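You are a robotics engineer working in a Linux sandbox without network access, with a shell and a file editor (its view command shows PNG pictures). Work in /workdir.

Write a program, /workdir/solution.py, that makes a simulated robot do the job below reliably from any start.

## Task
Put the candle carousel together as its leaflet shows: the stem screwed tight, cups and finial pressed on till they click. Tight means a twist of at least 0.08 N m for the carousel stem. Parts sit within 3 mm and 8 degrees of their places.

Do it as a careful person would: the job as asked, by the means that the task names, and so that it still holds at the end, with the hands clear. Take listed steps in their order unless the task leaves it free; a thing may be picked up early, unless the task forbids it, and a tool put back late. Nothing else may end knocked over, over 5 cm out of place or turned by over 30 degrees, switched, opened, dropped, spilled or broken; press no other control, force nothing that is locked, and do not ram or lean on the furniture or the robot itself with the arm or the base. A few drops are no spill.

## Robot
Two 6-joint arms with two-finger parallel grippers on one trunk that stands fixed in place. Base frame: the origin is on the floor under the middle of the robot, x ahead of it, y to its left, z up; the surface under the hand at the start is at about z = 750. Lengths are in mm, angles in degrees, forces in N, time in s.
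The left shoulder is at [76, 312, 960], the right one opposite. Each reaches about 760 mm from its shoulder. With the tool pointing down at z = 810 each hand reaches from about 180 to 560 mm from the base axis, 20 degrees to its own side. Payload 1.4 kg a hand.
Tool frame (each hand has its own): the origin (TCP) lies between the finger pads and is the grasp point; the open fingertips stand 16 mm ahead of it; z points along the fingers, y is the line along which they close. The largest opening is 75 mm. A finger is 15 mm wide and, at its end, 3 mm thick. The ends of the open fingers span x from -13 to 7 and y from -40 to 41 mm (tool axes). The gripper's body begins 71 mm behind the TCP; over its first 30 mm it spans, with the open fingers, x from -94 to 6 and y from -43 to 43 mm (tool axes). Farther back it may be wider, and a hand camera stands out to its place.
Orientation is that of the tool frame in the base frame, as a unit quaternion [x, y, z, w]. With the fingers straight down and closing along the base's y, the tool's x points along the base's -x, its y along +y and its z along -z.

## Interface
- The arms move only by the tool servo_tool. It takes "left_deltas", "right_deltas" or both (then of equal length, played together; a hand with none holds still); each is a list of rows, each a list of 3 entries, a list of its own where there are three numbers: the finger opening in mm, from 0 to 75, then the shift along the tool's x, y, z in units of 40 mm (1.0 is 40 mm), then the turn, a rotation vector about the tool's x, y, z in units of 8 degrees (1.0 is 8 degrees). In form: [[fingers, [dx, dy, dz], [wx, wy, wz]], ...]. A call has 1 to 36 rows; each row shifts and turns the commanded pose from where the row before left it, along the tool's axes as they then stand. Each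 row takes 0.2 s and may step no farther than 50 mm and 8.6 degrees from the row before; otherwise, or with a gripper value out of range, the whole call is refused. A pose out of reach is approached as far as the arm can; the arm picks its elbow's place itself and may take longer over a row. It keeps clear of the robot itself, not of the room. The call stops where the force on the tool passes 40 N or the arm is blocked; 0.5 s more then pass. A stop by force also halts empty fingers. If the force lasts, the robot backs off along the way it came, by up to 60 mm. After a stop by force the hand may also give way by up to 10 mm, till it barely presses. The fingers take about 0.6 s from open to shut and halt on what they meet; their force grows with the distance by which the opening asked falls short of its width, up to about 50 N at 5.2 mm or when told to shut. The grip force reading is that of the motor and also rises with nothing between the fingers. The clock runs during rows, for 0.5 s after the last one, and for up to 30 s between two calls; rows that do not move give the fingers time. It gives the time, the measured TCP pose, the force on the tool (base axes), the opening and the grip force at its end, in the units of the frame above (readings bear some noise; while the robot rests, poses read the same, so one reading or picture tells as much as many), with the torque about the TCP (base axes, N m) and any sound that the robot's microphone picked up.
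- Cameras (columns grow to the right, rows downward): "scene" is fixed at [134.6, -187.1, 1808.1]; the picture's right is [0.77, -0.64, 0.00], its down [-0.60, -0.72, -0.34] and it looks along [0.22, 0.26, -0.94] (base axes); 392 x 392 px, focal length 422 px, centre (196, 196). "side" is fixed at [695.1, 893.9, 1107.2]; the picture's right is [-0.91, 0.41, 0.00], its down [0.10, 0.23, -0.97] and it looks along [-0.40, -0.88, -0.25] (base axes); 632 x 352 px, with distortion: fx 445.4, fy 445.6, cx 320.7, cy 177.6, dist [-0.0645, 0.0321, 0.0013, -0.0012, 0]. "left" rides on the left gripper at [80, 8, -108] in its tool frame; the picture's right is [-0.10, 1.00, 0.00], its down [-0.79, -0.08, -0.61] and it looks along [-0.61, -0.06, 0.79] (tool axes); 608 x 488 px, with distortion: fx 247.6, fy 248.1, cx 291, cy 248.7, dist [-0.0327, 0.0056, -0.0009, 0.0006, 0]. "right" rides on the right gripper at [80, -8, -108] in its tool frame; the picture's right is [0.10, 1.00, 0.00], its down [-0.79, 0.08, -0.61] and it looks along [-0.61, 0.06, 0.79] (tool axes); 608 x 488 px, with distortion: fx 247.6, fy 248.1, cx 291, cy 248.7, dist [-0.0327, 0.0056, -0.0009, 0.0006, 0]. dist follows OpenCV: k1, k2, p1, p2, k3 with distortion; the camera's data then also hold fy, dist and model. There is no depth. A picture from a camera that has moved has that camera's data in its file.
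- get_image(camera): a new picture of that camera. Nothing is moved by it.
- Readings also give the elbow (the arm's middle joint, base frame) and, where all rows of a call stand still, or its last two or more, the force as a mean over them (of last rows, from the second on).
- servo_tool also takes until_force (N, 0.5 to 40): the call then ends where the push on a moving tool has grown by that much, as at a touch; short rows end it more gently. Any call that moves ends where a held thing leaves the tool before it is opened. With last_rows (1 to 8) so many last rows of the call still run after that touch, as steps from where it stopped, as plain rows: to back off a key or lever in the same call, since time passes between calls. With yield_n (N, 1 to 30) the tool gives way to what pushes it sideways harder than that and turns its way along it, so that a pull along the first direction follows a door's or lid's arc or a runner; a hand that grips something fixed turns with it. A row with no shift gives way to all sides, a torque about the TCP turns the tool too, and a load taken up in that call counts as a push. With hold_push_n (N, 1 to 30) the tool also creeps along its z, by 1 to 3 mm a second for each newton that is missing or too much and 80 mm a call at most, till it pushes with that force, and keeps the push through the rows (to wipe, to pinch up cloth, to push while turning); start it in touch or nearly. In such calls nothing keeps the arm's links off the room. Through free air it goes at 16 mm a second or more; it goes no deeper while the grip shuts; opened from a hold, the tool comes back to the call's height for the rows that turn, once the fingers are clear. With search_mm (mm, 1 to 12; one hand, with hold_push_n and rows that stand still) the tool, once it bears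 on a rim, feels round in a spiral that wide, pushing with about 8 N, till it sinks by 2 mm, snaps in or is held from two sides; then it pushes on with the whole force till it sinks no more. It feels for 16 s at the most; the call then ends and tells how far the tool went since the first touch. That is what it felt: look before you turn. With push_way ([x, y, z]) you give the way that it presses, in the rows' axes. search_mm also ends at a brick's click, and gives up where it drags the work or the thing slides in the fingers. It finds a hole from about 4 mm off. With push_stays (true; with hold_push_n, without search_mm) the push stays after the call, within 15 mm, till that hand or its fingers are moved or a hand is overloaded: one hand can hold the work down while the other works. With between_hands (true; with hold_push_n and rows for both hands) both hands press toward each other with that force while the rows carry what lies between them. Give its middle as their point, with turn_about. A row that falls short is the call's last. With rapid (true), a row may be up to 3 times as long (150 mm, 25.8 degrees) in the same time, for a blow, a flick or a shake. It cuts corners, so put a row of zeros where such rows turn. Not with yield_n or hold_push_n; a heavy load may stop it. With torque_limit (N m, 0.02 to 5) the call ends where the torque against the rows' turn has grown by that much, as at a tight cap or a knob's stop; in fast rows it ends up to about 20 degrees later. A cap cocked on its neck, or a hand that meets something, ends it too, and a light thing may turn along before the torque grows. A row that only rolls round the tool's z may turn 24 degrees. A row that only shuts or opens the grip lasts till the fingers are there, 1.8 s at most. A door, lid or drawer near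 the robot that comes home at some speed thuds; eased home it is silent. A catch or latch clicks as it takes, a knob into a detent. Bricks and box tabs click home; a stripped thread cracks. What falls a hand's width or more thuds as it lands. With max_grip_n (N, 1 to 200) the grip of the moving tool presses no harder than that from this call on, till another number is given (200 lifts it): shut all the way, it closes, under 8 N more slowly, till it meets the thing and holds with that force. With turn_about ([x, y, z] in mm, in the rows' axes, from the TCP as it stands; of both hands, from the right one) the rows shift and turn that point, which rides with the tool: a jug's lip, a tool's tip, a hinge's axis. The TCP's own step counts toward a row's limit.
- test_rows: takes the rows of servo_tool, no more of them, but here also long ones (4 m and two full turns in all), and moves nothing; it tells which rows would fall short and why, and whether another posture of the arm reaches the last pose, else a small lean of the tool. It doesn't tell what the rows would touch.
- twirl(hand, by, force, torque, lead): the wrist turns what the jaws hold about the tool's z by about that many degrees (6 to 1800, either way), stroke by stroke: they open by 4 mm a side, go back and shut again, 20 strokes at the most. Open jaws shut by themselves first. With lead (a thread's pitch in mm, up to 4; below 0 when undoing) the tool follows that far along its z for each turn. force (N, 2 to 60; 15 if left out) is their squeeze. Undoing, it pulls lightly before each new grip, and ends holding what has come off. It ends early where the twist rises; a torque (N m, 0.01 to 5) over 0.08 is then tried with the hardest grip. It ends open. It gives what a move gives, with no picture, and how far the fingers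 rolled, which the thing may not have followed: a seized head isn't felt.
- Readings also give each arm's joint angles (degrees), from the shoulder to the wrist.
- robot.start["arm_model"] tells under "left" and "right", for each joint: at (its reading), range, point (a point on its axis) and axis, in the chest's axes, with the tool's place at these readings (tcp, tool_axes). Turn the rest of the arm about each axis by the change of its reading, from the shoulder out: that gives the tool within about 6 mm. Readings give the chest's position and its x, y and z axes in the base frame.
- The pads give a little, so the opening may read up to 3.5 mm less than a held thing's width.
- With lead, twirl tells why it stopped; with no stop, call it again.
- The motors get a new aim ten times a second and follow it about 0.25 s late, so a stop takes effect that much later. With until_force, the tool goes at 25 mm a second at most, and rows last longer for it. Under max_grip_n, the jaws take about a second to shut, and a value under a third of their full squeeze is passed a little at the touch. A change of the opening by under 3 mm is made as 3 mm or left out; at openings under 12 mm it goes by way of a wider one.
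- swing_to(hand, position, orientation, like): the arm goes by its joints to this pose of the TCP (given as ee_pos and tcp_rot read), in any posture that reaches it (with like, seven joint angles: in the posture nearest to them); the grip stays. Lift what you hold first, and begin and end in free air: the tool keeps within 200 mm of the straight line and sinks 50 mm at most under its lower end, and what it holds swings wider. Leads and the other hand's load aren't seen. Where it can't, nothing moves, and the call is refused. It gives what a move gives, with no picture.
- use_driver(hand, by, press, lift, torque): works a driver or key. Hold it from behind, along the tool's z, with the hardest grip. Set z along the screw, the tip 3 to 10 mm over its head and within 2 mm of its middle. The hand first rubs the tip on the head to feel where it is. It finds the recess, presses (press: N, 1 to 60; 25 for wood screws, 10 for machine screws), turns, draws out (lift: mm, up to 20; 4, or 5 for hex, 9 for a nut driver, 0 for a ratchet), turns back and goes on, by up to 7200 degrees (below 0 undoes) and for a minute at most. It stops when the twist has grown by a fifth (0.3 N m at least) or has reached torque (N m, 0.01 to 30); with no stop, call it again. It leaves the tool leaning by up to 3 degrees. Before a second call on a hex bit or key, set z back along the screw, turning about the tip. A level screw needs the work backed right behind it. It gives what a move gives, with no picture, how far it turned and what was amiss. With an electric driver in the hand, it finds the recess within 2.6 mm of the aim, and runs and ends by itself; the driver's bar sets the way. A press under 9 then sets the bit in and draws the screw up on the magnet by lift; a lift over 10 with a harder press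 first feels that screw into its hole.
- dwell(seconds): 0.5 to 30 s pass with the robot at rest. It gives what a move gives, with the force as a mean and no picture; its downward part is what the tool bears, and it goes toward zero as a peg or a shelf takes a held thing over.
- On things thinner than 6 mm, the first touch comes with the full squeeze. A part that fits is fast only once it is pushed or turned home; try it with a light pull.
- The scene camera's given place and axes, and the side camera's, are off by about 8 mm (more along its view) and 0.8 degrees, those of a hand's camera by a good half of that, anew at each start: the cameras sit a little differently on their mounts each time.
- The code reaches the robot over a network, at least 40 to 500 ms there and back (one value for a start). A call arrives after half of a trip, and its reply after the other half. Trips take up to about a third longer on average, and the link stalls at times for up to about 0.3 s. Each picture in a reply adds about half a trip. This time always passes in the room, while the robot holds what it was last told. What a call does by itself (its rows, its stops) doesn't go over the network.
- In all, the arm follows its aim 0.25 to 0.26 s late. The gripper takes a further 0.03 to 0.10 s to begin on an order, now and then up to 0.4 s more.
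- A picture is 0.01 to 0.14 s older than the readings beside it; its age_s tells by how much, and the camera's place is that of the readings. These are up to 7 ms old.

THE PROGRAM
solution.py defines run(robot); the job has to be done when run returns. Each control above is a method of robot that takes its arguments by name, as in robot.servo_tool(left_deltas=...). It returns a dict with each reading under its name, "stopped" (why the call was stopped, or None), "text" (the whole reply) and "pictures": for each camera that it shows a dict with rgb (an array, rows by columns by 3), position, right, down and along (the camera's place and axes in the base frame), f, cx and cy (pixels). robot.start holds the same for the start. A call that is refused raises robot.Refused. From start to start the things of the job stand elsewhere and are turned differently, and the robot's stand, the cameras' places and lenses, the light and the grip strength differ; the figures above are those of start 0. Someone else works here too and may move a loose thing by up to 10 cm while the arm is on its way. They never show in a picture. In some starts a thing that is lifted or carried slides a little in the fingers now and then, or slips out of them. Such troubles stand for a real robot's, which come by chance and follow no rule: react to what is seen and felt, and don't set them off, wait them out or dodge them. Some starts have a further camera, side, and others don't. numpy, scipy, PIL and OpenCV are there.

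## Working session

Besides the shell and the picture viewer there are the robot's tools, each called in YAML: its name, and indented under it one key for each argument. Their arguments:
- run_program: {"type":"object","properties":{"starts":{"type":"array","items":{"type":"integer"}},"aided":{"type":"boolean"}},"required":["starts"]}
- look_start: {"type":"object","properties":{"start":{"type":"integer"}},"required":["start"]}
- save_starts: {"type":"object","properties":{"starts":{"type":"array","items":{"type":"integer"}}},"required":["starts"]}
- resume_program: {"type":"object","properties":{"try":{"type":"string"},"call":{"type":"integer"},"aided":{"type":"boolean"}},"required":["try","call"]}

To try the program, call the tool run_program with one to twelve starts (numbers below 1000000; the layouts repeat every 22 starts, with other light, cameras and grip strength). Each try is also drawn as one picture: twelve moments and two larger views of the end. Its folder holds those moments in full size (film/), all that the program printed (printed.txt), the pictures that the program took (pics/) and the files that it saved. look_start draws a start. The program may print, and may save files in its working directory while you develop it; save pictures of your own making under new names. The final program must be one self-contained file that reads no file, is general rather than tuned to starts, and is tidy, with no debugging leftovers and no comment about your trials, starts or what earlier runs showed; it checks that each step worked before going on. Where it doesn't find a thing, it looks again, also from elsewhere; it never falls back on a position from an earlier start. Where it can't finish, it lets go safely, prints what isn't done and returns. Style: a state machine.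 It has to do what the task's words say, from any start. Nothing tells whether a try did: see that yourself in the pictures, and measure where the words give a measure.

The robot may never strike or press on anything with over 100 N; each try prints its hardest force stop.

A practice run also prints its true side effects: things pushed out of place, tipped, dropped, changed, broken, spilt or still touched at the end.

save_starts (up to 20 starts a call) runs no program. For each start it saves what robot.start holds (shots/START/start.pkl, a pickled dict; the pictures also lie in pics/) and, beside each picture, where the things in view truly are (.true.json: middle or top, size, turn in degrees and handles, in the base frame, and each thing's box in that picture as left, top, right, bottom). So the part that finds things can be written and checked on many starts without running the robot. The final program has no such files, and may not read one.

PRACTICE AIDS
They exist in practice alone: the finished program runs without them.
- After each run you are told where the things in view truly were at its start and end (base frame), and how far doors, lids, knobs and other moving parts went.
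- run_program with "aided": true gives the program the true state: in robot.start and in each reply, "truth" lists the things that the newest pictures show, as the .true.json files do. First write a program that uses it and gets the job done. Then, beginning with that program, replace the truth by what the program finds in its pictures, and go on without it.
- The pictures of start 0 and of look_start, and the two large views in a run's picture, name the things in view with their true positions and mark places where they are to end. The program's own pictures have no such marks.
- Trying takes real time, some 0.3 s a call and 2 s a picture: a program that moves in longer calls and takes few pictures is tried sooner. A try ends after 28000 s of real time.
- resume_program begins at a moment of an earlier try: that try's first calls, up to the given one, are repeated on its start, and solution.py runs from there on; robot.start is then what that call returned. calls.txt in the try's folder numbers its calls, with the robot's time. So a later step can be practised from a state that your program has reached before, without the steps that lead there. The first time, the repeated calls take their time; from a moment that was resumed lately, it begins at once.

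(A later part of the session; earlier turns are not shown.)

```bash
cd /workdir; cat src/h_job.py
```

```text
# ---------------------------------------------------------------- the job

class Step:
    """One part to fit: its seat on the plinth, the height over it where it enters, and how it goes home."""

    def __init__(self, kind, seat, entry, finish):
        self.kind, self.seat, self.entry, self.finish = kind, seat, entry, finish


LEAFLET = ([Step(STEMS, ORIGIN, 8.0, 'turn')]
           + [Step(CUPS, place, 5.3, 'press') for place in STUD_PLACES]
           + [Step(TREES, place, 11.5, 'sink') for place in DOWEL_PLACES]
           + [Step(CANDLES, place + 12.5 * Z, 14.5, 'sink') for place in STUD_PLACES]
           + [Step(WHEELS, 111 * Z, 29.5, 'sink'), Step(FINIALS, 132 * Z, 7.5, 'press')])
STROKE, THREAD = 60, 1440  # degrees of one stroke of the screwing, and of the whole thread
FAINT, SURE = 0.35, 0.44  # shares of the plinth's outline that a picture has to match
MIDDLE = np.array([500.0, 30, PLINTH_Z])  # where the first look goes
SEARCH_SPOTS = box((330, 470, 610), range(-360, 361, 180), [BOARD_Z])
SEARCH_LINES = (((-30, 70), (30, 70)), ((-60, 50), (0, 90), (60, 50)), ((-20, 45), (20, 45), (0, 80)))


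def along(azimuth, dip):
    """Rates lines of sight by how near they run to one direction."""
    way = heading(azimuth) * np.cos(np.radians(dip)) - Z * np.sin(np.radians(dip))
    return lambda sights: 25 * (1 - sights @ way)


def crossing(line, tried):
    """Rates lines of sight by how flat and square they run across one line, and how far from one already tried."""
    return lambda sights: 10 * (sights @ line) ** 2 + 10 * (sights[:, 2] + 0.45) ** 2 + 8 * ramp(sights @ tried, 0.9, 1)


def steep(sights):
    """Rates lines of sight by how steeply they run down."""
    return 8 * (1 + sights[:, 2])


class Skills:
    """What the job knows, and the ways to move and to look that its states share."""

    def __init__(self, robot):
        self.robot, self.arms = robot, [Arm(robot, 'left'), Arm(robot, 'right')]
        self.arms[0].partner, self.arms[1].partner = self.arms[::-1]
        self.calibration = Calibration(self.arms)
        self.scene = Scene(self.calibration)
        self.planner = Planner(self.scene)
        self.step = self.thing = self.move = self.site = self.held = self.target = self.turned = None
        self.arm, self.hint, self.views, self.watched = self.arms[0], np.array([500.0, 0, BOARD_Z]), [], False
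        self.tries, self.sought = collections.Counter(), collections.Counter()
        self.doubted, self.twists, self.misses, self.needed, self.stayed = [], [], [], SURE, False

    @property
    def todo(self):
        done = [thing.step for thing in self.scene.fitted]
        return [step for step in LEAFLET if step not in done]

    @property
    def missing(self):
        """How many parts of each kind are needed and not known."""
        needed = collections.Counter(step.kind for step in self.todo)
        return needed - collections.Counter(thing.kind for thing in self.scene.loose)

    @property
    def stuck(self):
        """Whether no part is known for the next step."""
        return bool(self.todo) and all(thing.kind is not self.todo[0].kind for thing in self.scene.loose)

    @property
    def holding(self):
        """Whether the fingers stand as far apart as the part that they should have."""
        if self.arm.laden is None:
            return False
        hold = self.move.hold
        return (2.5 if hold.crude else self.thing.kind.width - 5) < self.arm.width < hold.opening - 9

    @property
    def seat(self):
        """Where the present step's part belongs."""
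        finish = self.step.finish
        return Site(self.scene.plinth @ pose(self.step.seat), self.step.entry + 16, STROKE * (finish == 'turn'),
                    30 * (finish == 'press'), True)

    def travel(self, arm, goal):
        """Takes an arm to a pose by a way that touches nothing."""
        way = self.planner.way(arm, goal)
        if way is None:
            raise Trouble('no free way for the ' + arm.side + ' arm')
        arm.steer(way)

    def park(self, arm):
        """Takes an arm up and to its own side."""
        goal = pose([300, arm.sign * 400, 990], tool_axes(0, 10))
        self.watched = False
        if length(arm.tool[:3, 3] - goal[:3, 3]) > 40:
            self.travel(arm, goal)

    def lift(self, by, more=0):
        """Raises the working hand straight up, by more if it can; by the shoulder if it is out of reach."""
        arm = self.arm
        for rise in np.arange(more, -1, -30) + by:
            way = np.array(arm.line(arm.tool, shifted(arm.tool, rise * Z), 8))
            if arm.chain.margin(way).min() > -2:
                return arm.steer(way)
        return arm.steer([arm.raised(arm.links, arm.measured[2, 3] + by)])

    def touch_down(self, step, count, under=np.inf):
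        """Lowers the working hand step by step till it comes to rest under a height."""
        arm = self.arm
        for _ in range(count):
            before = arm.tool[2, 3]
            arm.lower(self.move.hold.point, step, free=False)
            if before - arm.tool[2, 3] < 0.3 * step and arm.tool[2, 3] < under:
                break

    def peer(self, arm, points, taste, **options):
        """Takes the arm to where it sees the points well, if there is such a place."""
        way = self.planner.vantage(arm, points, taste, **options)
        if way is not None:
            arm.opening = 75.0
            arm.steer(way)
        return way is not None

    def scan(self, arm, spot, radius, lines):
        """Views of a patch of the table along lines of sight: (turn from the arm's own direction, dip)."""
        ahead = bearing(spot - arm.chain.origins[0])
        return [arm.look() for azimuth, dip in lines if self.peer(arm, ring(spot, radius), along(ahead + azimuth, dip))]

    def anchor(self, view, marks=BOARDS + ('plinth',)):
        """Learns where the view was taken from, by the landmarks that it shows well."""
        view.camera = view.arm.errors.camera(view.links)
        for mark in marks:
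            at, members = self.calibration.marks[mark], self.scene.features if mark == 'plinth' else [(BOARD, pose())]
            if length(at[:3, 3] - view.camera[:3, 3]) < 450 and view.shows(ring(at[:3, 3], 70)).mean() > 0.7:
                others = self.scene.fixtures[2:3] + [placed for thing in self.scene.loose for placed in thing.shapes]
                if mark != 'plinth':
                    others += [(shape, self.scene.plinth @ local) for shape, local in self.scene.assembly]
                fit = Fit([view], members, at, [5, 5, 4, 0.8, 0.8, 1.5], others=others)
                note(self, 'anchor', mark, round(fit.match, 2), twist_between(at, fit.pose).round(1))
                if fit.match > 0.55:
                    self.calibration.loosen(mark, 0.5, 0.3)
                    self.calibration.see(view, mark, fit)

    def gather(self, views, places):
        """Looks in some views for the parts that are missing, first on the seats that they were put on."""
        for thing in self.doubted:
            if thing.step in self.todo and self.seated(thing, views) > 0.4:
                self.scene.fitted.append(thing)
        for kind, count in sorted(self.missing.items(), key=lambda item: -item[0].shape.height - 3 * item[0].reach):
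            known = len(self.scene.loose)  #D
            Finder(self.scene, views, places).find(kind, count)
            for thing in self.scene.loose[known:]: note(self, 'found', kind.name, round(thing.merit, 2), thing.middle.round(), round(thing.tilt))  #D

    def refresh(self, things, views):
        """Fits known parts anew in those views that show them well, and forgets the ones that are gone."""
        for thing in things:
            others, points = self.scene.screens(thing), apply(thing.pose, thing.kind.points[::8])
            good = [view for view in views if length(thing.middle - view.camera[:3, 3]) < 300
                    and (view.shows(points) & view.reaches(points, others)).mean() > 0.7]
            if good:
                fit = thing.kind.fit(good, thing.pose, others, 4, True)
                note(self, ' sight', thing.kind.name, round(fit.merit, 2), twist_between(thing.pose, fit.pose).round(1))
                if fit.merit > 0.45:
                    thing.pose = self.scene.grounded(thing.kind, fit.pose)
                elif fit.merit < 0.2:
                    self.scene.loose.remove(thing)

    def seated(self, thing, views):
        """How clearly the views show a part on its seat, from 0 to 1; nan if they don't show the seat."""
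        at, kind = self.scene.plinth @ thing.pose, thing.kind
        others = [(shape, self.scene.plinth @ local) for shape, local in self.scene.assembly if local is not thing.pose]
        fit = Fit(views, kind.members, at, [1.5, 1.5, 3, 3, 3, 8 if kind is WHEELS else 0.01], others=others)
        off = twist_between(at, fit.pose)
        note(self, 'check', kind.name, round(fit.merit, 2), len(fit.hits), off.round(1), views=views, part=fit.pose)
        if len(fit.hits) < 20:
            return np.nan
        thing.pose = thing.pose @ pose(axes=turn(Z * off[5]))
        return fit.merit * (fit.merit < 0.4 or length(off[:2]) < 4 and off[2] < 5 and length(off[3:5]) < 9)

    def check(self, thing, views):
        """Takes a part off the list of the fitted ones if the views show that it isn't on its seat."""
        if self.seated(thing, views) < 0.18:
            self.scene.fitted.remove(thing)
            self.doubted.append(thing)
            self.hint = apply(self.scene.plinth, thing.pose[:3, 3] * [1, 1, 0])

    def register(self, arm, others=(), yaws=(0,)):
        """A new view, and the pose of the plinth as its camera sees it; the view's match tells how well."""
        view, fit = arm.look(), None
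        for yaw in yaws:
            start = self.scene.plinth @ pose(axes=turn(Z * yaw))
            trial = Fit([view], self.scene.features, start, [4, 4, 4, 0.7, 0.7, 2], others=others)
            fit = trial if fit is None or trial.match > fit.match else fit
            if fit.match > 0.65:
                break
        view.match, view.plinth = fit.match, inverse(view.camera) @ fit.pose
        view.moved = twist_between(self.scene.plinth, fit.pose)  #D
        if fit.match > SURE and angle_between(fit.pose[:3, 2], Z) < 2:
            self.calibration.see(view, 'plinth', fit)
        return view

    def registered(self, others=()):
        """New views of the working hand and of the watching one, their cameras placed by the plinth."""
        views = [self.register(arm, others) for arm in [self.arm.partner] * self.watched + [self.arm]][::-1]
        if max(view.match for view in views) <= self.needed:
            raise Astray('the plinth is not where it was')
        for view in views:
            by_plinth, by_joints = self.scene.plinth @ inverse(view.plinth), view.arm.errors.camera(view.links)
            view.camera = by_plinth if view.match > FAINT else by_joints
        return [view for view in views if view.match > FAINT or view.arm is self.arm]

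    def centred(self, held):
        """The pose in the fingers nearest to this one that has the part's axis midway between the pads."""
        gripped = apply(inverse(held), self.move.hold.point) * Z
        axes = swing(held[:3, 2], held[:3, 2] * [1, 0, 1]) @ held[:3, :3]
        return pose(apply(held, gripped) * [1, 0, 1] - axes @ gripped, axes)

    def see_held(self, views):
        """Sees how the part now sits in the fingers, where it may have slid, and returns its pose."""
        kind, tool, point, others = self.thing.kind, views[0].tool, self.move.hold.point, self.scene.shapes()

        def fit_from(angle, play):
            at = tool @ pose(point, turn(Y * angle)) @ pose(-point) @ self.centred(self.held)
            axes = np.c_[np.cross(tool[:3, 1], at[:3, 2]), tool[:3, 1], at[:3, 2]]
            spread = [play, 0.5, play, 0.7, play, play if kind is WHEELS else 0.01]
            at = Fit(views, kind.members, at, spread, axes, others).pose
            return kind.clarity(views, at, others), at

        clarity, at = fit_from(0, 2.5)
        if clarity < 0.55:
            slides = [fit_from(angle, 5) for angle in range(-36, 37, 12)]
            clarity, at = max([(clarity, at)] + slides, key=lambda fit: fit[0] - 0.05 * (fit[1] is not at)
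                              - 0.002 * angle_between(fit[1][:3, 2], at[:3, 2]))
        self.merit = clarity  #D
        if clarity < (0.1 if kind is WHEELS else 0.22) or not self.holding:
            raise Trouble('the ' + kind.name + ' is not seen in the fingers')
        self.held = inverse(tool) @ at
        self.arm.load(self.held, kind)
        return at

    def gauge(self):
        """Sees how far the held part's foot is from its seat."""
        views = self.registered(Thing(self.thing.kind, self.arm.tool @ self.held).shapes)
        at = self.see_held(views)
        miss = at[:3, 3] - self.seat.pose[:3, 3]
        self.target = apply(self.arm.tool, self.held[:3, 3]) - miss
        note(self, 'gauge', 'm', np.array([v.match for v in views] + [self.merit]), 'miss', miss, 'lean', at[:2, 2] * 57, 'own', views[0].moved[:3].round(1), 'tilt', [round(length(v.moved[3:5]), 1) for v in views], views=views, part=at)
        return miss

    def entered(self, miss, play=3.5):
        """Whether a part so far from its seat is on its pin or in its socket."""
        return miss[2] < self.step.entry - 1.8 and length(miss[:2]) < play

    def aligned(self, tool, foot, axis=Z):
        """The pose of the tool nearest to this one that has the held part's foot there and its axis that way."""
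        axes = swing(tool[:3, :3] @ self.held[:3, 2], axis) @ tool[:3, :3]
        return pose(foot - axes @ self.held[:3, 3], axes)

    def slid(self):
        """Whether the part sits so differently in the fingers that the move has to be planned anew."""
        planned = self.move.hold.held
        return angle_between(planned[:3, 2], self.held[:3, 2]) > 8 or length(planned[:3, 3] - self.held[:3, 3]) > 6

    def close(self, at):
        """Grips the part, which was seen at a pose."""
        arm, kind, crude = self.arm, self.thing.kind, self.move.hold.crude
        arm.grip(0, pause=7, max_grip_n=12 if crude else kind.squeeze)
        self.held = inverse(arm.tool) @ at if crude else self.centred(inverse(arm.tool) @ at)
        arm.load(self.held, kind)
        arm.clicked = False
        if not self.holding:
            arm.laden = None
            raise Trouble('the fingers have missed the ' + kind.name)

    def confirm_hold(self):
        if not self.holding:
            raise Trouble('the ' + self.thing.kind.name + ' is lost')

    def let_go(self, wider=0):
        """Takes the strain off the working arm and opens its fingers."""
        self.arm.weight = 0
        self.arm.relax()
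        self.arm.laden = None
        self.arm.grip(self.move.hold.opening + wider)


class Job(Skills):
    """The state machine: each state is a method that returns the name of the next one."""
< truncated lines 288-467 >
...under = self.scene.above_ground(apply(self.move.pick, arm.hand.points)).min()
        if thing.tilt > 30 and under < 4:
            arm.lower(point, max(under, 0) + 3, free=False)
        self.close(thing.pose)
        note(self, 'grip', arm.width, arm.reply[arm.side + '_gripper_force'])
        self.scene.loose.remove(thing)
        arm.weight, self.scene.slack = kind.weight, 0.0
        self.lift(32)
        self.confirm_hold()
        return 'carry'

    def carry(self):
        """Brings the held part over its site; if that cannot be done, over a free place on the table."""
        arm, thing, planned = self.arm, self.thing, self.move.hold
        router = Router(self.scene, [arm], thing)
        hold = Hold(self.held, planned.point, planned.opening, 0, planned.crude)
        sites = [self.seat if self.site.aimed else self.site] * (self.tries['entry'] < 8)
        sites += [site for rise in (0, 10, 25) for tilt in thing.kind.rests for site in router.stages(tilt, rise)]
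        for site in sites:
            place = router.stance(arm, hold, site)[1]
            if place is not None:
                break
        else:
            raise Trouble('no place to put the ' + thing.kind.name)
        self.site, self.move = site, self.move._replace(hold=hold, place=place)
        entry = self.step.entry * site.aimed
        self.park(arm.partner)
        self.travel(arm, arm.over(shifted(place, entry * Z), 16))
        self.confirm_hold()
        return 'watch' if site.aimed else 'lay'

    def lay(self):
        """Puts the part down on the table, to take it again in a better way."""
        arm, thing, at = self.arm, self.thing, self.site.pose
        if not self.move.hold.crude:
            view = arm.look()
            with contextlib.suppress(Trouble):
                self.see_held([view])
            self.confirm_hold()
            if self.slid():
                return 'carry'
        place = self.aligned(self.move.place, at[:3, 3], at[:3, 2])
        arm.slide(arm.over(place, 8), step=8)
        self.touch_down(4, 12, place[2, 3] + 4)
        note(self, 'laid', round(getattr(self, 'merit', 0), 2), twist_between(at, arm.tool @ self.held).round(1))
        self.let_go()
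        middle, tilt = apply(arm.tool @ self.held, thing.kind.middle), thing.kind.rest(angle_between(at[:3, 2], Z))
        thing.pose = thing.kind.resting(middle, TABLE_Z, tilt, bearing(at[:3, 2]))
        self.scene.loose.append(thing)
        self.lift(40)
        return 'choose'

    # ---- fitting it

    def watch(self):
        """Has the other hand look at the seat from across the working hand's line of sight."""
        arm, step, site = self.arm, self.step, self.site
        seat = site.pose[:3, 3]
        postures = [arm.errors.joints(spun(self.move.place, seat, -angle, rise))
                    for angle, rise in ((0, step.entry + 6), (0, 0), (site.sweep / 2, 0), (site.sweep, 0))]
        own = unit(seat + step.entry * Z - arm.errors.camera(postures[0])[:3, 3])
        tried = unit(seat - arm.partner.camera[:3, 3]) * bool(self.tries['entry'])
        points = ring(seat, step.kind.width / 2 + 3, (step.entry - 3, step.entry + 15))
        self.watched = self.peer(arm.partner, points, crossing(own, tried), partner_postures=postures + [arm.links])
        self.calibration.loosen('plinth', 1, 0.7)
        return 'aim'

    def aim(self):
        """Brings the part upright and right over its seat, unless it has stayed on its pin while the hand pulled."""
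        arm, entry = self.arm, self.step.entry
        for look in range(5):
            miss = self.gauge()
            pulled = self.step.finish == 'press' and self.tries['entry'] > 0 and look == 0
            self.stayed = pulled and self.entered(miss, 9)
            if self.stayed:
                return 'press'
            if self.slid() or self.tries['entry'] >= 8:
                self.tries['entry'] += 1
                return 'carry'
            goal = self.aligned(self.move.place, self.target + entry * Z)
            off = twist_between(arm.tool @ self.held, arm.over(goal, np.clip(miss[2] - entry, 6, 16)) @ self.held)
            if length(off[:3]) < 8 and length(off[3:5]) < 2.5 and miss[2] > entry + 2.5:
                break
            arm.slide(arm.over(goal, 11), step=5)
        return 'enter'

    def enter(self):
        """Lowers the part onto its pin or into its socket, and rubs it in."""
        arm, step, point = self.arm, self.step, self.held[:3, 3]
        bet, self.tries['entry'] = self.bet(), self.tries['entry'] + 1
        goal = self.target + bet + step.entry * Z
        above = lambda: apply(arm.tool, point)[2] - goal[2]
        error = arm.trim(point, goal, 0.4)
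        if above() > 9:
            arm.lower(point, above() - 6)
            error = arm.trim(point, goal, 0.4)
        note(self, 'trim', round(error, 2), apply(arm.tool, point) - self.target)
        if error > 3:
            raise Trouble('the way to the seat is barred')
        for _ in range(4):
            if above() > 1.8:
                arm.lower(point, above() + 3, free=False)
        miss = bet
        for down, rub in ((4, 1.5), (6, 3)):
            aside = rub / 2 * unit((bet - miss) * [1, 1, 0])
            arm.push(self.held[:3, 3], down, rub * (0.5 if step.kind is STEMS else 1), aside)
            miss = self.gauge()
            if arm.clicked or self.entered(miss):
                return step.finish
            if length((bet - miss)[:2]) > 1.8:
                break
        return self.back_off(miss)

    def back_off(self, miss):
        """Lifts a part that has not gone in, to aim it anew."""
        self.misses.append(miss)
        self.arm.relax()
        self.lift(self.step.entry - miss[2] + 11)
        return 'aim' if len(self.misses) % 3 else 'watch'

    def bet(self):
        """The likeliest true place of the seat beside the seen one, after the landings that did not go in."""
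        spots = box(*[np.arange(-3, 3.1, 0.5)] * 2, [0])
        chances = np.exp(-(spots ** 2).sum(axis=1) / 5)
        for miss in self.misses:
            chances *= 1 - 0.6 * np.exp(-((spots - miss)[:, :2] ** 2).sum(axis=1) / 1.2)
        return spots[chances.argmax()]

    def sink(self):
        """Lowers a part that fits loosely all the way."""
        arm = self.arm
        for rub in (0, 1, 2):
            arm.slide(self.aligned(arm.tool, self.target - 3 * Z), step=3, free=False)
            arm.push(self.held[:3, 3], 3, rub)
            miss = self.gauge()
            if length(miss[:2]) > 4:
                break
            if miss[2] < 2 + rub:
                return 'release'
        return self.back_off(miss)

    def press(self):
        """Presses harder and harder till the part clicks. A click between two calls isn't heard: a pull tells."""
        arm, point = self.arm, self.held[:3, 3]
        most = 25 if self.stayed else 29 if self.tries['pull'] else 21
        for force in range(13, most + 1, 4):
            if arm.clicked or apply(arm.tool, point)[2] < self.target[2] - 6:
                break
            arm.push(point, force, 1.5 * (force > 24 and not self.stayed), then=2)
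            note(self, 'press', force, apply(arm.tool, point) - self.target, arm.reply['stopped'], arm.reply.get('heard'))
        if arm.clicked or self.stayed:
            return 'release'
        self.tries.update(('entry', 'pull'))
        return self.back_off(self.gauge())

    def turn(self):
        """One stroke of the screwing, in short steps once the thread is nearly used up."""
        arm, self.turned = self.arm, self.turned or 0
        arm.weight, part = -4, STROKE if self.turned < THREAD - 2 * STROKE else STROKE // 5
        for _ in range(STROKE // part):
            start, foot = arm.tool, apply(arm.tool, self.held[:3, 3])
            forth = [arm.errors.joints(spun(start, foot, -angle)) for angle in range(4, part + 1, 4)]
            reply = arm.steer(forth, stride=12, free=False)
            self.turned += part
            self.calibration.loosen('plinth', 3, 8)
            stem = Thing(STEMS, arm.tool @ self.held)
            self.register(arm.partner if self.watched else arm, stem.shapes, range(0, -part - 1, -5))
            self.twists.append((reply[arm.side + '_ft_torque'][2], bearing(self.scene.plinth[:3, 0])))
            note(self, "turned", self.turned, np.array(self.twists[-1]), views=[], part=arm.tool @ self.held)
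            if self.tight() and self.gauge()[2] < 1.5:
                print(f'The stem is tight after {self.turned} degrees, at a twist of {self.twist(1):.2f} N m.')
                return 'release'
        if self.turned > 2 * THREAD:
            self.turned = None
            raise Trouble('the stem does not take the thread')
        self.let_go(6)
        begin, middle = self.begin(), self.scene.plinth[:3, 3]
        back = [arm.errors.joints(spun(begin, middle, -angle, 1)) for angle in range(STROKE - 6, -1, -6)]
        arm.steer(back, stride=20)
        return 'regrip'

    def twist(self, steps):
        """The mean twist against the last steps of the screwing, beyond that of the stem running free."""
        torques = np.transpose(self.twists)[0]
        return torques[-steps:].mean() - np.median(torques[:20])

    def tight(self):
        """Whether the stem resists with well over the twist that is asked for, or takes the plinth along."""
        yaws = np.unwrap(np.transpose(self.twists)[1], period=360)
        if self.turned <= THREAD - 2 * STROKE:
            return yaws[-2:][0] - yaws[-1] > 8
        taken_along = yaws[-7] - yaws[-1] > (2 if self.twist(3) > 0.12 else 10)
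        return taken_along or self.twist(5) > 0.2 or self.turned > 1.5 * THREAD

    def begin(self):
        """The tool's pose at the beginning of a stroke."""
        foot = self.scene.plinth[:3, 3] + 4 * max(1 - self.turned / THREAD, 0) * Z
        return shifted(self.move.place, foot - self.site.pose[:3, 3])

    def regrip(self):
        """Takes hold of the stem again for the next stroke."""
        arm, hold = self.arm, self.move.hold
        stem = Thing(STEMS, pose(4 * max(1 - self.turned / THREAD, 0) * Z))
        self.scene.fitted.append(stem)
        try:
            if length(self.begin()[:3, 3] - arm.tool[:3, 3]) > 12:
                arm.opening = STEMS.opening + 6
                self.travel(arm, arm.over(self.begin(), 6))
            self.calibration.loosen('plinth', 0.7, 0.5)
            view = self.register(arm)
        finally:
            self.scene.fitted.remove(stem)
        if view.match < FAINT:
            self.turned = None
            raise Trouble('the stem is not on the plinth')
        at = view.camera @ view.plinth @ stem.pose
        arm.settle(hold.point, apply(at, apply(inverse(hold.held), hold.point) * Z), 1.3)
        self.close(at)
        return 'turn'

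    def release(self):
        """Lets go of the fitted part and draws the hand away."""
        arm, kind = self.arm, self.step.kind
        at = inverse(self.scene.plinth) @ arm.tool @ self.held
        self.scene.fitted.append(Thing(kind, pose(self.step.seat, swing(at[:3, 2], Z) @ at[:3, :3]), self.step))
        self.turned = None
        print(f'Fitted: {kind.name}')
        self.let_go()
        self.lift(35)
        return 'inspect' if self.step.finish == 'sink' else 'choose'

    def inspect(self):
        """Sees whether the part has stayed on its seat."""
        self.check(self.scene.fitted[-1], self.registered())
        return 'search'

    # ---- ending

    def review(self):
        """Looks the finished carousel over from both sides, and takes the hands away."""
        views = []
        for arm in self.arms:
            self.park(arm.partner)
            if self.peer(arm, ring(self.scene.plinth[:3, 3], 75, (20, 140)), along(-arm.sign * 45, 35)):
                view = self.register(arm)
                views += [view] * (view.match > SURE)
        for thing in [thing for thing in self.scene.fitted if views and thing.kind in (TREES, CANDLES)]:
            self.check(thing, views)
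        for arm in self.arms:
            self.park(arm)
        return 'search' if self.todo else None

    def recover(self):
        """Takes the strain off the arms, and goes on by what the hand now has."""
        arm, self.scene.floor = self.arm, TABLE_Z
        arm.weight = 0
        for each in self.arms:
            each.relax()
        if self.scene.sheet is None:
            return 'survey'
        if self.holding and arm.clicked:
            return 'release'
        if self.move:
            self.move.hold.cost += 4
        if self.turned is not None:
            return 'withdraw'
        with contextlib.suppress(Trouble):
            self.park(arm.partner)
        if not self.holding:
            return 'withdraw' if arm.laden is None else 'trace'
        self.tries['entry'] += 2
        arm.weight = self.thing.kind.weight
        self.lift(max(25, self.step.entry + 14) * (arm.tool[2, 3] < 960))
        return 'carry'

    def trace(self):
        """Thinks of where a part that has left the fingers may be: right over its seat, it may have fallen onto it."""
        kind, foot = self.thing.kind, apply(self.arm.tool, self.held[:3, 3])
        self.hint = self.arm.tool[:3, 3] * [1, 1, 0] + BOARD_Z * Z
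        if kind is STEMS and 2.5 < self.arm.width < 6:
            return 'catch'
        if length((foot - self.seat.pose[:3, 3])[:2]) < 8:
            if self.step.finish == 'sink':
                return 'release'
            self.scene.loose.append(Thing(kind, shifted(self.seat.pose, 2 * Z)))
        return 'withdraw'

    def withdraw(self):
        """Opens the hand and raises it."""
        arm, self.arm.laden = self.arm, None
        arm.grip(max(arm.width, self.move.hold.opening if self.move else 0))
        self.lift(40 * (arm.tool[2, 3] < 960))
        return 'search' if self.turned is None else 'regrip'

    def catch(self):
        """The stem has slid through the fingers, which now have its needle: it is to be put down with care."""
        hold, self.tries['entry'] = self.move.hold, 8
        self.held = self.held @ pose((apply(inverse(self.held), hold.point)[2] - 128) * Z)
        self.move = self.move._replace(hold=Hold(self.held, hold.point, hold.opening, 0, True))
        self.arm.load(self.held, STEMS)
        self.arm.weight = STEMS.weight
        self.lift(30)
        return 'carry'

    def give_up(self):
        """Puts down what the hand has, on a free place or else right where it is, and takes the hands away."""
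        if self.holding and self.turned is None:
            if self.tries['give_up'] == 1:
                self.tries['entry'] = 8
                self.carry()
                self.lay()
            elif self.tries['give_up'] == 2:
                self.touch_down(8, 40)
        if self.arm.laden is not None:
            self.let_go()
            self.lift(40)
        for arm in self.arms:
            self.park(arm)
```

```bash
cd /workdir; sed -n 286,470p src/h_job.py
```

```text
class Job(Skills):
    """The state machine: each state is a method that returns the name of the next one."""

    LIMITS = {'survey': 4, 'search': 45, 'widen': len(SEARCH_LINES) - 1, 'relocate': 8, 'choose': 90,
              'reconsider': 8, 'carry': 90, 'recover': 45, 'review': 4, 'give_up': 3}

    def run(self):
        state = 'survey'
        while state:
            self.tries[state] += 1
            if self.tries[state] > self.LIMITS.get(state, 150):
                state = None if state == 'give_up' else 'give_up'
                continue
            try:
                mark(self, state)
                state = getattr(self, state)()
            except (Trouble, self.robot.Refused, ValueError) as trouble:
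                print(f'{state}: {trouble}')
                if state != 'give_up':
                    state = 'relocate' if isinstance(trouble, Astray) and state != 'relocate' else 'recover'
        left = ', '.join(step.kind.name for step in self.todo)
        print(f'Not done: {left}' if left else 'The carousel is put together.')

    # ---- finding the parts

    def survey(self):
        """Looks over the table from above, and finds the plinth, the boards, the leaflet and the parts."""
        scene, calibration, views = self.scene, self.calibration, []
        for arm in self.arms:
            self.park(arm)
        scene.floor, scene.loose, located = BOARD_Z + 149, [], False
        for arm in self.arms:
            own, fits = [], 0
            for line in ((0, 70), (-40, 50), (45, 50), (0, 55), (25, 65), (-25, 65), (0, 85)):
                if fits < 3:
                    own += self.scan(arm, scene.plinth[:3, 3] if located else MIDDLE, 70, [line])
                    fit = own and find_carousel(own[-1], scene)
                    note(self, 'survey', arm.side, fit and round(fit.match, 2))
                    if fit:
                        if not located:
                            calibration.place('plinth', fit.pose, PLINTH_Z)
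                        calibration.see(own[-1], 'plinth', fit)
                        fits, located = fits + 1, True
            if fits:
                calibration.see_fingers(arm, own[:3])
                side = (scene.plinth[1, 3] + arm.sign * 270) * Y + BOARD_Z * Z
                own += self.scan(arm, side + 470 * X, 130, ((-45, 55), (0, 80), (45, 55)))
                own += self.scan(arm, side + 610 * X, 90, ((0, 90),))
            self.park(arm)
            if not fits:
                raise Trouble('the ' + arm.side + ' hand does not see the plinth')
            views += own
        for view in views:
            view.camera = view.arm.errors.camera(view.links)
        boards = find_boards(views)
        if boards is None:
            raise Trouble('the boards are not seen')
        for name, at in zip(BOARDS, boards):
            calibration.place(name, at, BOARD_Z)
        scene.sheet = find_sheet(views)
        for view in views:
            self.anchor(view, BOARDS)
        for view in views:
            view.camera = view.arm.errors.camera(view.links)
        self.gather(views, TABLE)
        note(self, 'surveyed', survey=views)
        return 'search'

    def search(self):
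        """Looks for missing parts from one place after another; those sought in vain wait till they are needed."""
        for spot in [self.hint] + sorted(SEARCH_SPOTS, key=lambda spot: length(spot - self.hint)):
            if not (self.missing - self.sought or self.stuck):
                break
            arm = self.arms[int(spot[1] < self.scene.plinth[1, 3])]
            self.park(arm.partner)
            self.scene.floor = BOARD_Z + max(kind.shape.height for kind in self.missing) + 30 * (STEMS in self.missing)
            views = self.scan(arm, spot, 100, SEARCH_LINES[self.tries['widen']])
            for view in views:
                self.anchor(view)
            if views:
                self.refresh(list(self.scene.loose), views)
                self.gather(views, grid(spot[:2], (200, 200)))
        self.scene.floor, self.sought = TABLE_Z, self.missing
        return 'widen' if self.stuck else 'choose'

    def widen(self):
        """With the next part not found, looks again along other lines; before the first part, starts afresh."""
        return 'relocate' if self.scene.fitted else 'survey'

    def relocate(self):
        """Takes the working hand aside, and finds the plinth again with the other one."""
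        scene, arm = self.scene, self.arm.partner
        if self.turned is not None or self.holding and self.arm.clicked:
            return 'recover'
        scene.floor = PLINTH_Z + 150
        if self.arm.tool[2, 3] < 960:
            self.lift(40, 90)
        self.park(self.arm)
        for line in ((0, 55), (-35, 45), (35, 45), (0, 75)):
            for view in self.scan(arm, scene.plinth[:3, 3] + 50 * Z, 130, [line]):
                fit = find_carousel(view, scene)
                if fit:
                    self.needed = FAINT if length(twist_between(scene.plinth, fit.pose)) < 10 else SURE
                    self.calibration.place('plinth', fit.pose, PLINTH_Z)
                    self.calibration.see(view, 'plinth', fit)
                    self.park(arm)
                    return 'recover'
        print('relocate: the plinth is not seen')
        self.tries['in vain'] += 1
        return 'recover' if self.tries['in vain'] < 2 else 'give_up'

    # ---- fetching a part

    def choose(self):
        """Takes the leaflet's next kind of part, its farthest free seat, and the part that is easiest to bring."""
        if not self.todo:
            return 'review'
        kind, bound = self.todo[0].kind, 300
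        steps = [step for step in self.todo if step.kind is kind]
        self.step = max(steps, key=lambda step: self.scene.plinth[0, :3] @ step.seat)
        for thing in sorted((thing for thing in self.scene.loose if thing.kind is kind), key=lambda thing: thing.tilt):
            route = Router(self.scene, self.arms, thing).route(self.seat, bound)
            if route:
                self.thing, (self.move, self.site, bound) = thing, route
        if bound == 300:
            return 'reconsider'
        self.arm, self.turned, self.twists, self.misses, self.needed = self.move.arm, None, [], [], SURE
        self.tries['entry'] = self.tries['pull'] = self.tries['widen'] = 0
        note(self, 'choose', kind.name, self.thing.middle.round(), round(self.thing.tilt), desc(self.move), 'seat' if self.site.aimed else self.site.pose[:3, 3].round(), round(bound))
        return 'sight'

    def reconsider(self):
        """With no way to any part of the needed kind, looks for them anew and lets the hand come nearer to things."""
        for thing in [thing for thing in self.scene.loose if thing.kind is self.step.kind]:
            self.scene.loose.remove(thing)
            self.hint = thing.middle
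        self.scene.slack = min(self.scene.slack + 2, 6)
        return 'search'

    def sight(self):
        """Looks closely at the part and its neighbours, which may have been moved, and plans the grasp by that."""
        arm, scene, thing = self.arm, self.scene, self.thing
        self.park(arm.partner)
        if not self.peer(arm, apply(thing.pose, thing.kind.points[::12]), steep, without=thing):
            raise Trouble('no place to look from')
        view, self.hint = arm.look(), thing.middle
        self.anchor(view)
        fit = thing.kind.fit([view], thing.pose, scene.screens(thing), 4, True)
        note(self, ' target', thing.kind.name, round(fit.merit, 2), twist_between(thing.pose, fit.pose).round(1), views=[view], part=fit.pose)
        thing.pose = scene.grounded(thing.kind, fit.pose)
        if fit.merit < 0.3:
            scene.loose.remove(thing)
        neighbours = [other for other in scene.loose if other is not thing and length(other.middle - self.hint) < 130]
        self.refresh(neighbours, [view])
        if thing not in scene.loose or self.missing - self.sought:
            return 'search'
        holds = thing.pinches if self.move.hold.crude else thing.kind.holds
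        move, self.views = Router(scene, [arm], thing).move(Site(thing.pose), self.site, holds), [view]
        self.move = move or self.move
        return 'grasp' if move else 'choose'

    def grasp(self):
        """Comes over the part, sees it once more, goes down, grips it and lifts it."""
        arm, thing, kind, point = self.arm, self.thing, self.thing.kind, self.move.hold.point
        arm.opening = self.move.hold.opening
        self.travel(arm, shifted(self.move.pick, 38 * Z))
        view = arm.look()
        self.anchor(view)
        fit = kind.fit([view], thing.pose, self.scene.screens(thing), 3.5, True)
        note(self, ' above', round(fit.merit, 2), twist_between(thing.pose, fit.pose).round(1), views=[view], part=fit.pose)
        if len(fit.hits) < 15:
            fit.pose = thing.pose
        elif fit.merit < 0.2:
            self.scene.loose.remove(thing)
            self.lift(30)
            return 'search'
        fit = kind.fit(self.views + [view], fit.pose, self.scene.screens(thing))
        tools = self.move.hold.tools(fit.pose, np.arange(0, 360, 1))
        pick, thing.pose = tools[np.argmax((tools[:, :3, :3] * self.move.pick[:3, :3]).sum(axis=(1, 2)))], fit.pose
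        arm.slide(arm.over(pick, 16), step=8)
        arm.settle(point, apply(pick, point), 1.4)
        under = self.scene.above_ground(apply(self.move.pick, arm.hand.points)).min()
        if thing.tilt > 30 and under < 4:
            arm.lower(point, max(under, 0) + 3, free=False)
        self.close(thing.pose)
```

```bash
cd /workdir; cat mk.sh fin.py x11.py x16.py x17.py mkres.py; cat sm.sh
```

```text
cat $(ls src/*.py | LC_ALL=C sort) > core.py
if [ -n "$1" ]; then cat core.py harness.py $@ > solution.py; fi
import re,glob,sys
src=''.join(open(f).read().rstrip('\n')+'\n\n\n' for f in sorted(glob.glob('src/*.py')))
out=[l for l in src.split('\n') if not re.match(r'\s*(note|mark)\(self',l) and not l.rstrip().endswith('#D')]
s='\n'.join(out).rstrip('\n')+'\n\n\ndef run(robot):\n    Job(robot).run()\n'
s=re.sub(r'\n{4,}','\n\n\n',s)
open('final.py','w').write(s)
compile(s,'final.py','exec')
for i,l in enumerate(s.split('\n')):
    if len(l)>120: print(i+1,len(l),l.strip()[:150])
print(len(s.split('\n')),'lines')
STOP=lambda job,state:job.robot.n>1700
STOP=lambda job,state:job.robot.n>1500 or job.tries['recover']>10
class Deaf(Job):
    def press(self):
        return Job.press(self)
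_read=Arm.read
def deaf_read(self,reply,own=True):
    if 'heard' in reply and 'snap' in str(reply['heard']): print('   (snap hidden)'); reply={k:v for k,v in reply.items() if k!='heard'}
    return _read(self,reply,own)
Arm.read=deaf_read
STOP=lambda job,state:job.robot.n>400
class Quitter(Job):
    def watch(self):
        return 'give_up'
    def carry(self):
        if self.tries['give_up']: raise Trouble('test: no place')
        if self.tries['carry']==1: return 'give_up'
        return Job.carry(self)
def experiment(robot):
    try: Quitter(robot).run()
    except SystemExit: pass
    print('end cpu',time.process_time())
import sys,base64,zlib,pickle,glob
run,n,state=sys.argv[1],int(sys.argv[2]),sys.argv[3]
from lg import *
L=Log(run); e=[e for e in L.snaps if e.get('n')==n and e['state']==state][0]
b=base64.b64encode(zlib.compress(e['job'],9)).decode()
open('xr.py','w').write('''
import base64,zlib
BLOB=%r
def experiment(robot):
    job=revive(zlib.decompress(base64.b64decode(BLOB)),robot); robot.n=%d
    job.stayed=False
    first=[%r]
    class Resumed(Job):
        def survey(self):
            return first.pop() if first else Job.survey(self)
    job.__class__=Resumed
    try: job.run()
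    except SystemExit: pass
    print('end cpu',time.process_time())
'''%(b,n,state))
print(len(b))
for d in runs/$1_*; do echo "== $d $(tail -1 $d/out.txt)"; grep -n '^[a-z_]*: \|^Not\|Traceback\|Error' $d/out.txt | cut -c1-140; grep ' choose [a-z]' $d/out.txt | awk '{printf "%s:%s ",$1,$3}'; echo; done
```

```bash
cd /workdir; ls runs | tail -16; d=$(ls -d runs/050_* | head -1); echo $d; ls $d; sed -n 570,590p $d/calls.txt | cut -c1-260; cat $d/printed.txt | head -40
```

```text
046_start126
047_start126
048_start131
049_start5
050_start134
050_start135
050_start136
050_start137
050_start138
050_start139
050_start140
050_start141
050_start142
050_start143
050_start144
051_start134
runs/050_start134
calls.txt
film
film.png
pics
printed.txt
solution.py
570 1260.5 s get_image
571 1262.2 s servo_tool
572 1263.3 s servo_tool
573 1265.9 s servo_tool
574 1265.9 s get_image
575 1266.3 s get_image
576 1280.3 s servo_tool
577 1281.2 s swing_to
578 1286.8 s servo_tool
579 1286.9 s get_image
580 1295.5 s servo_tool
581 1295.5 s get_image
582 1298.1 s servo_tool
583 1299.0 s servo_tool
584 1301.2 s servo_tool
585 1302.2 s servo_tool
586 1303.2 s servo_tool
587 1304.1 s servo_tool
588 1306.3 s servo_tool
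589 1308.9 s servo_tool
590 1312.9 s servo_tool
The stem is tight after 1488 degrees, at a twist of 0.32 N m.
Fitted: stem
Fitted: cup
Fitted: cup
Fitted: cup
grasp: the fingers have missed the cup
Fitted: cup
Fitted: tree
Fitted: tree
Fitted: candle
aim: the plinth is not where it was
Fitted: candle
Fitted: candle
Fitted: candle
Fitted: vane wheel
Fitted: finial
The carousel is put together.
```

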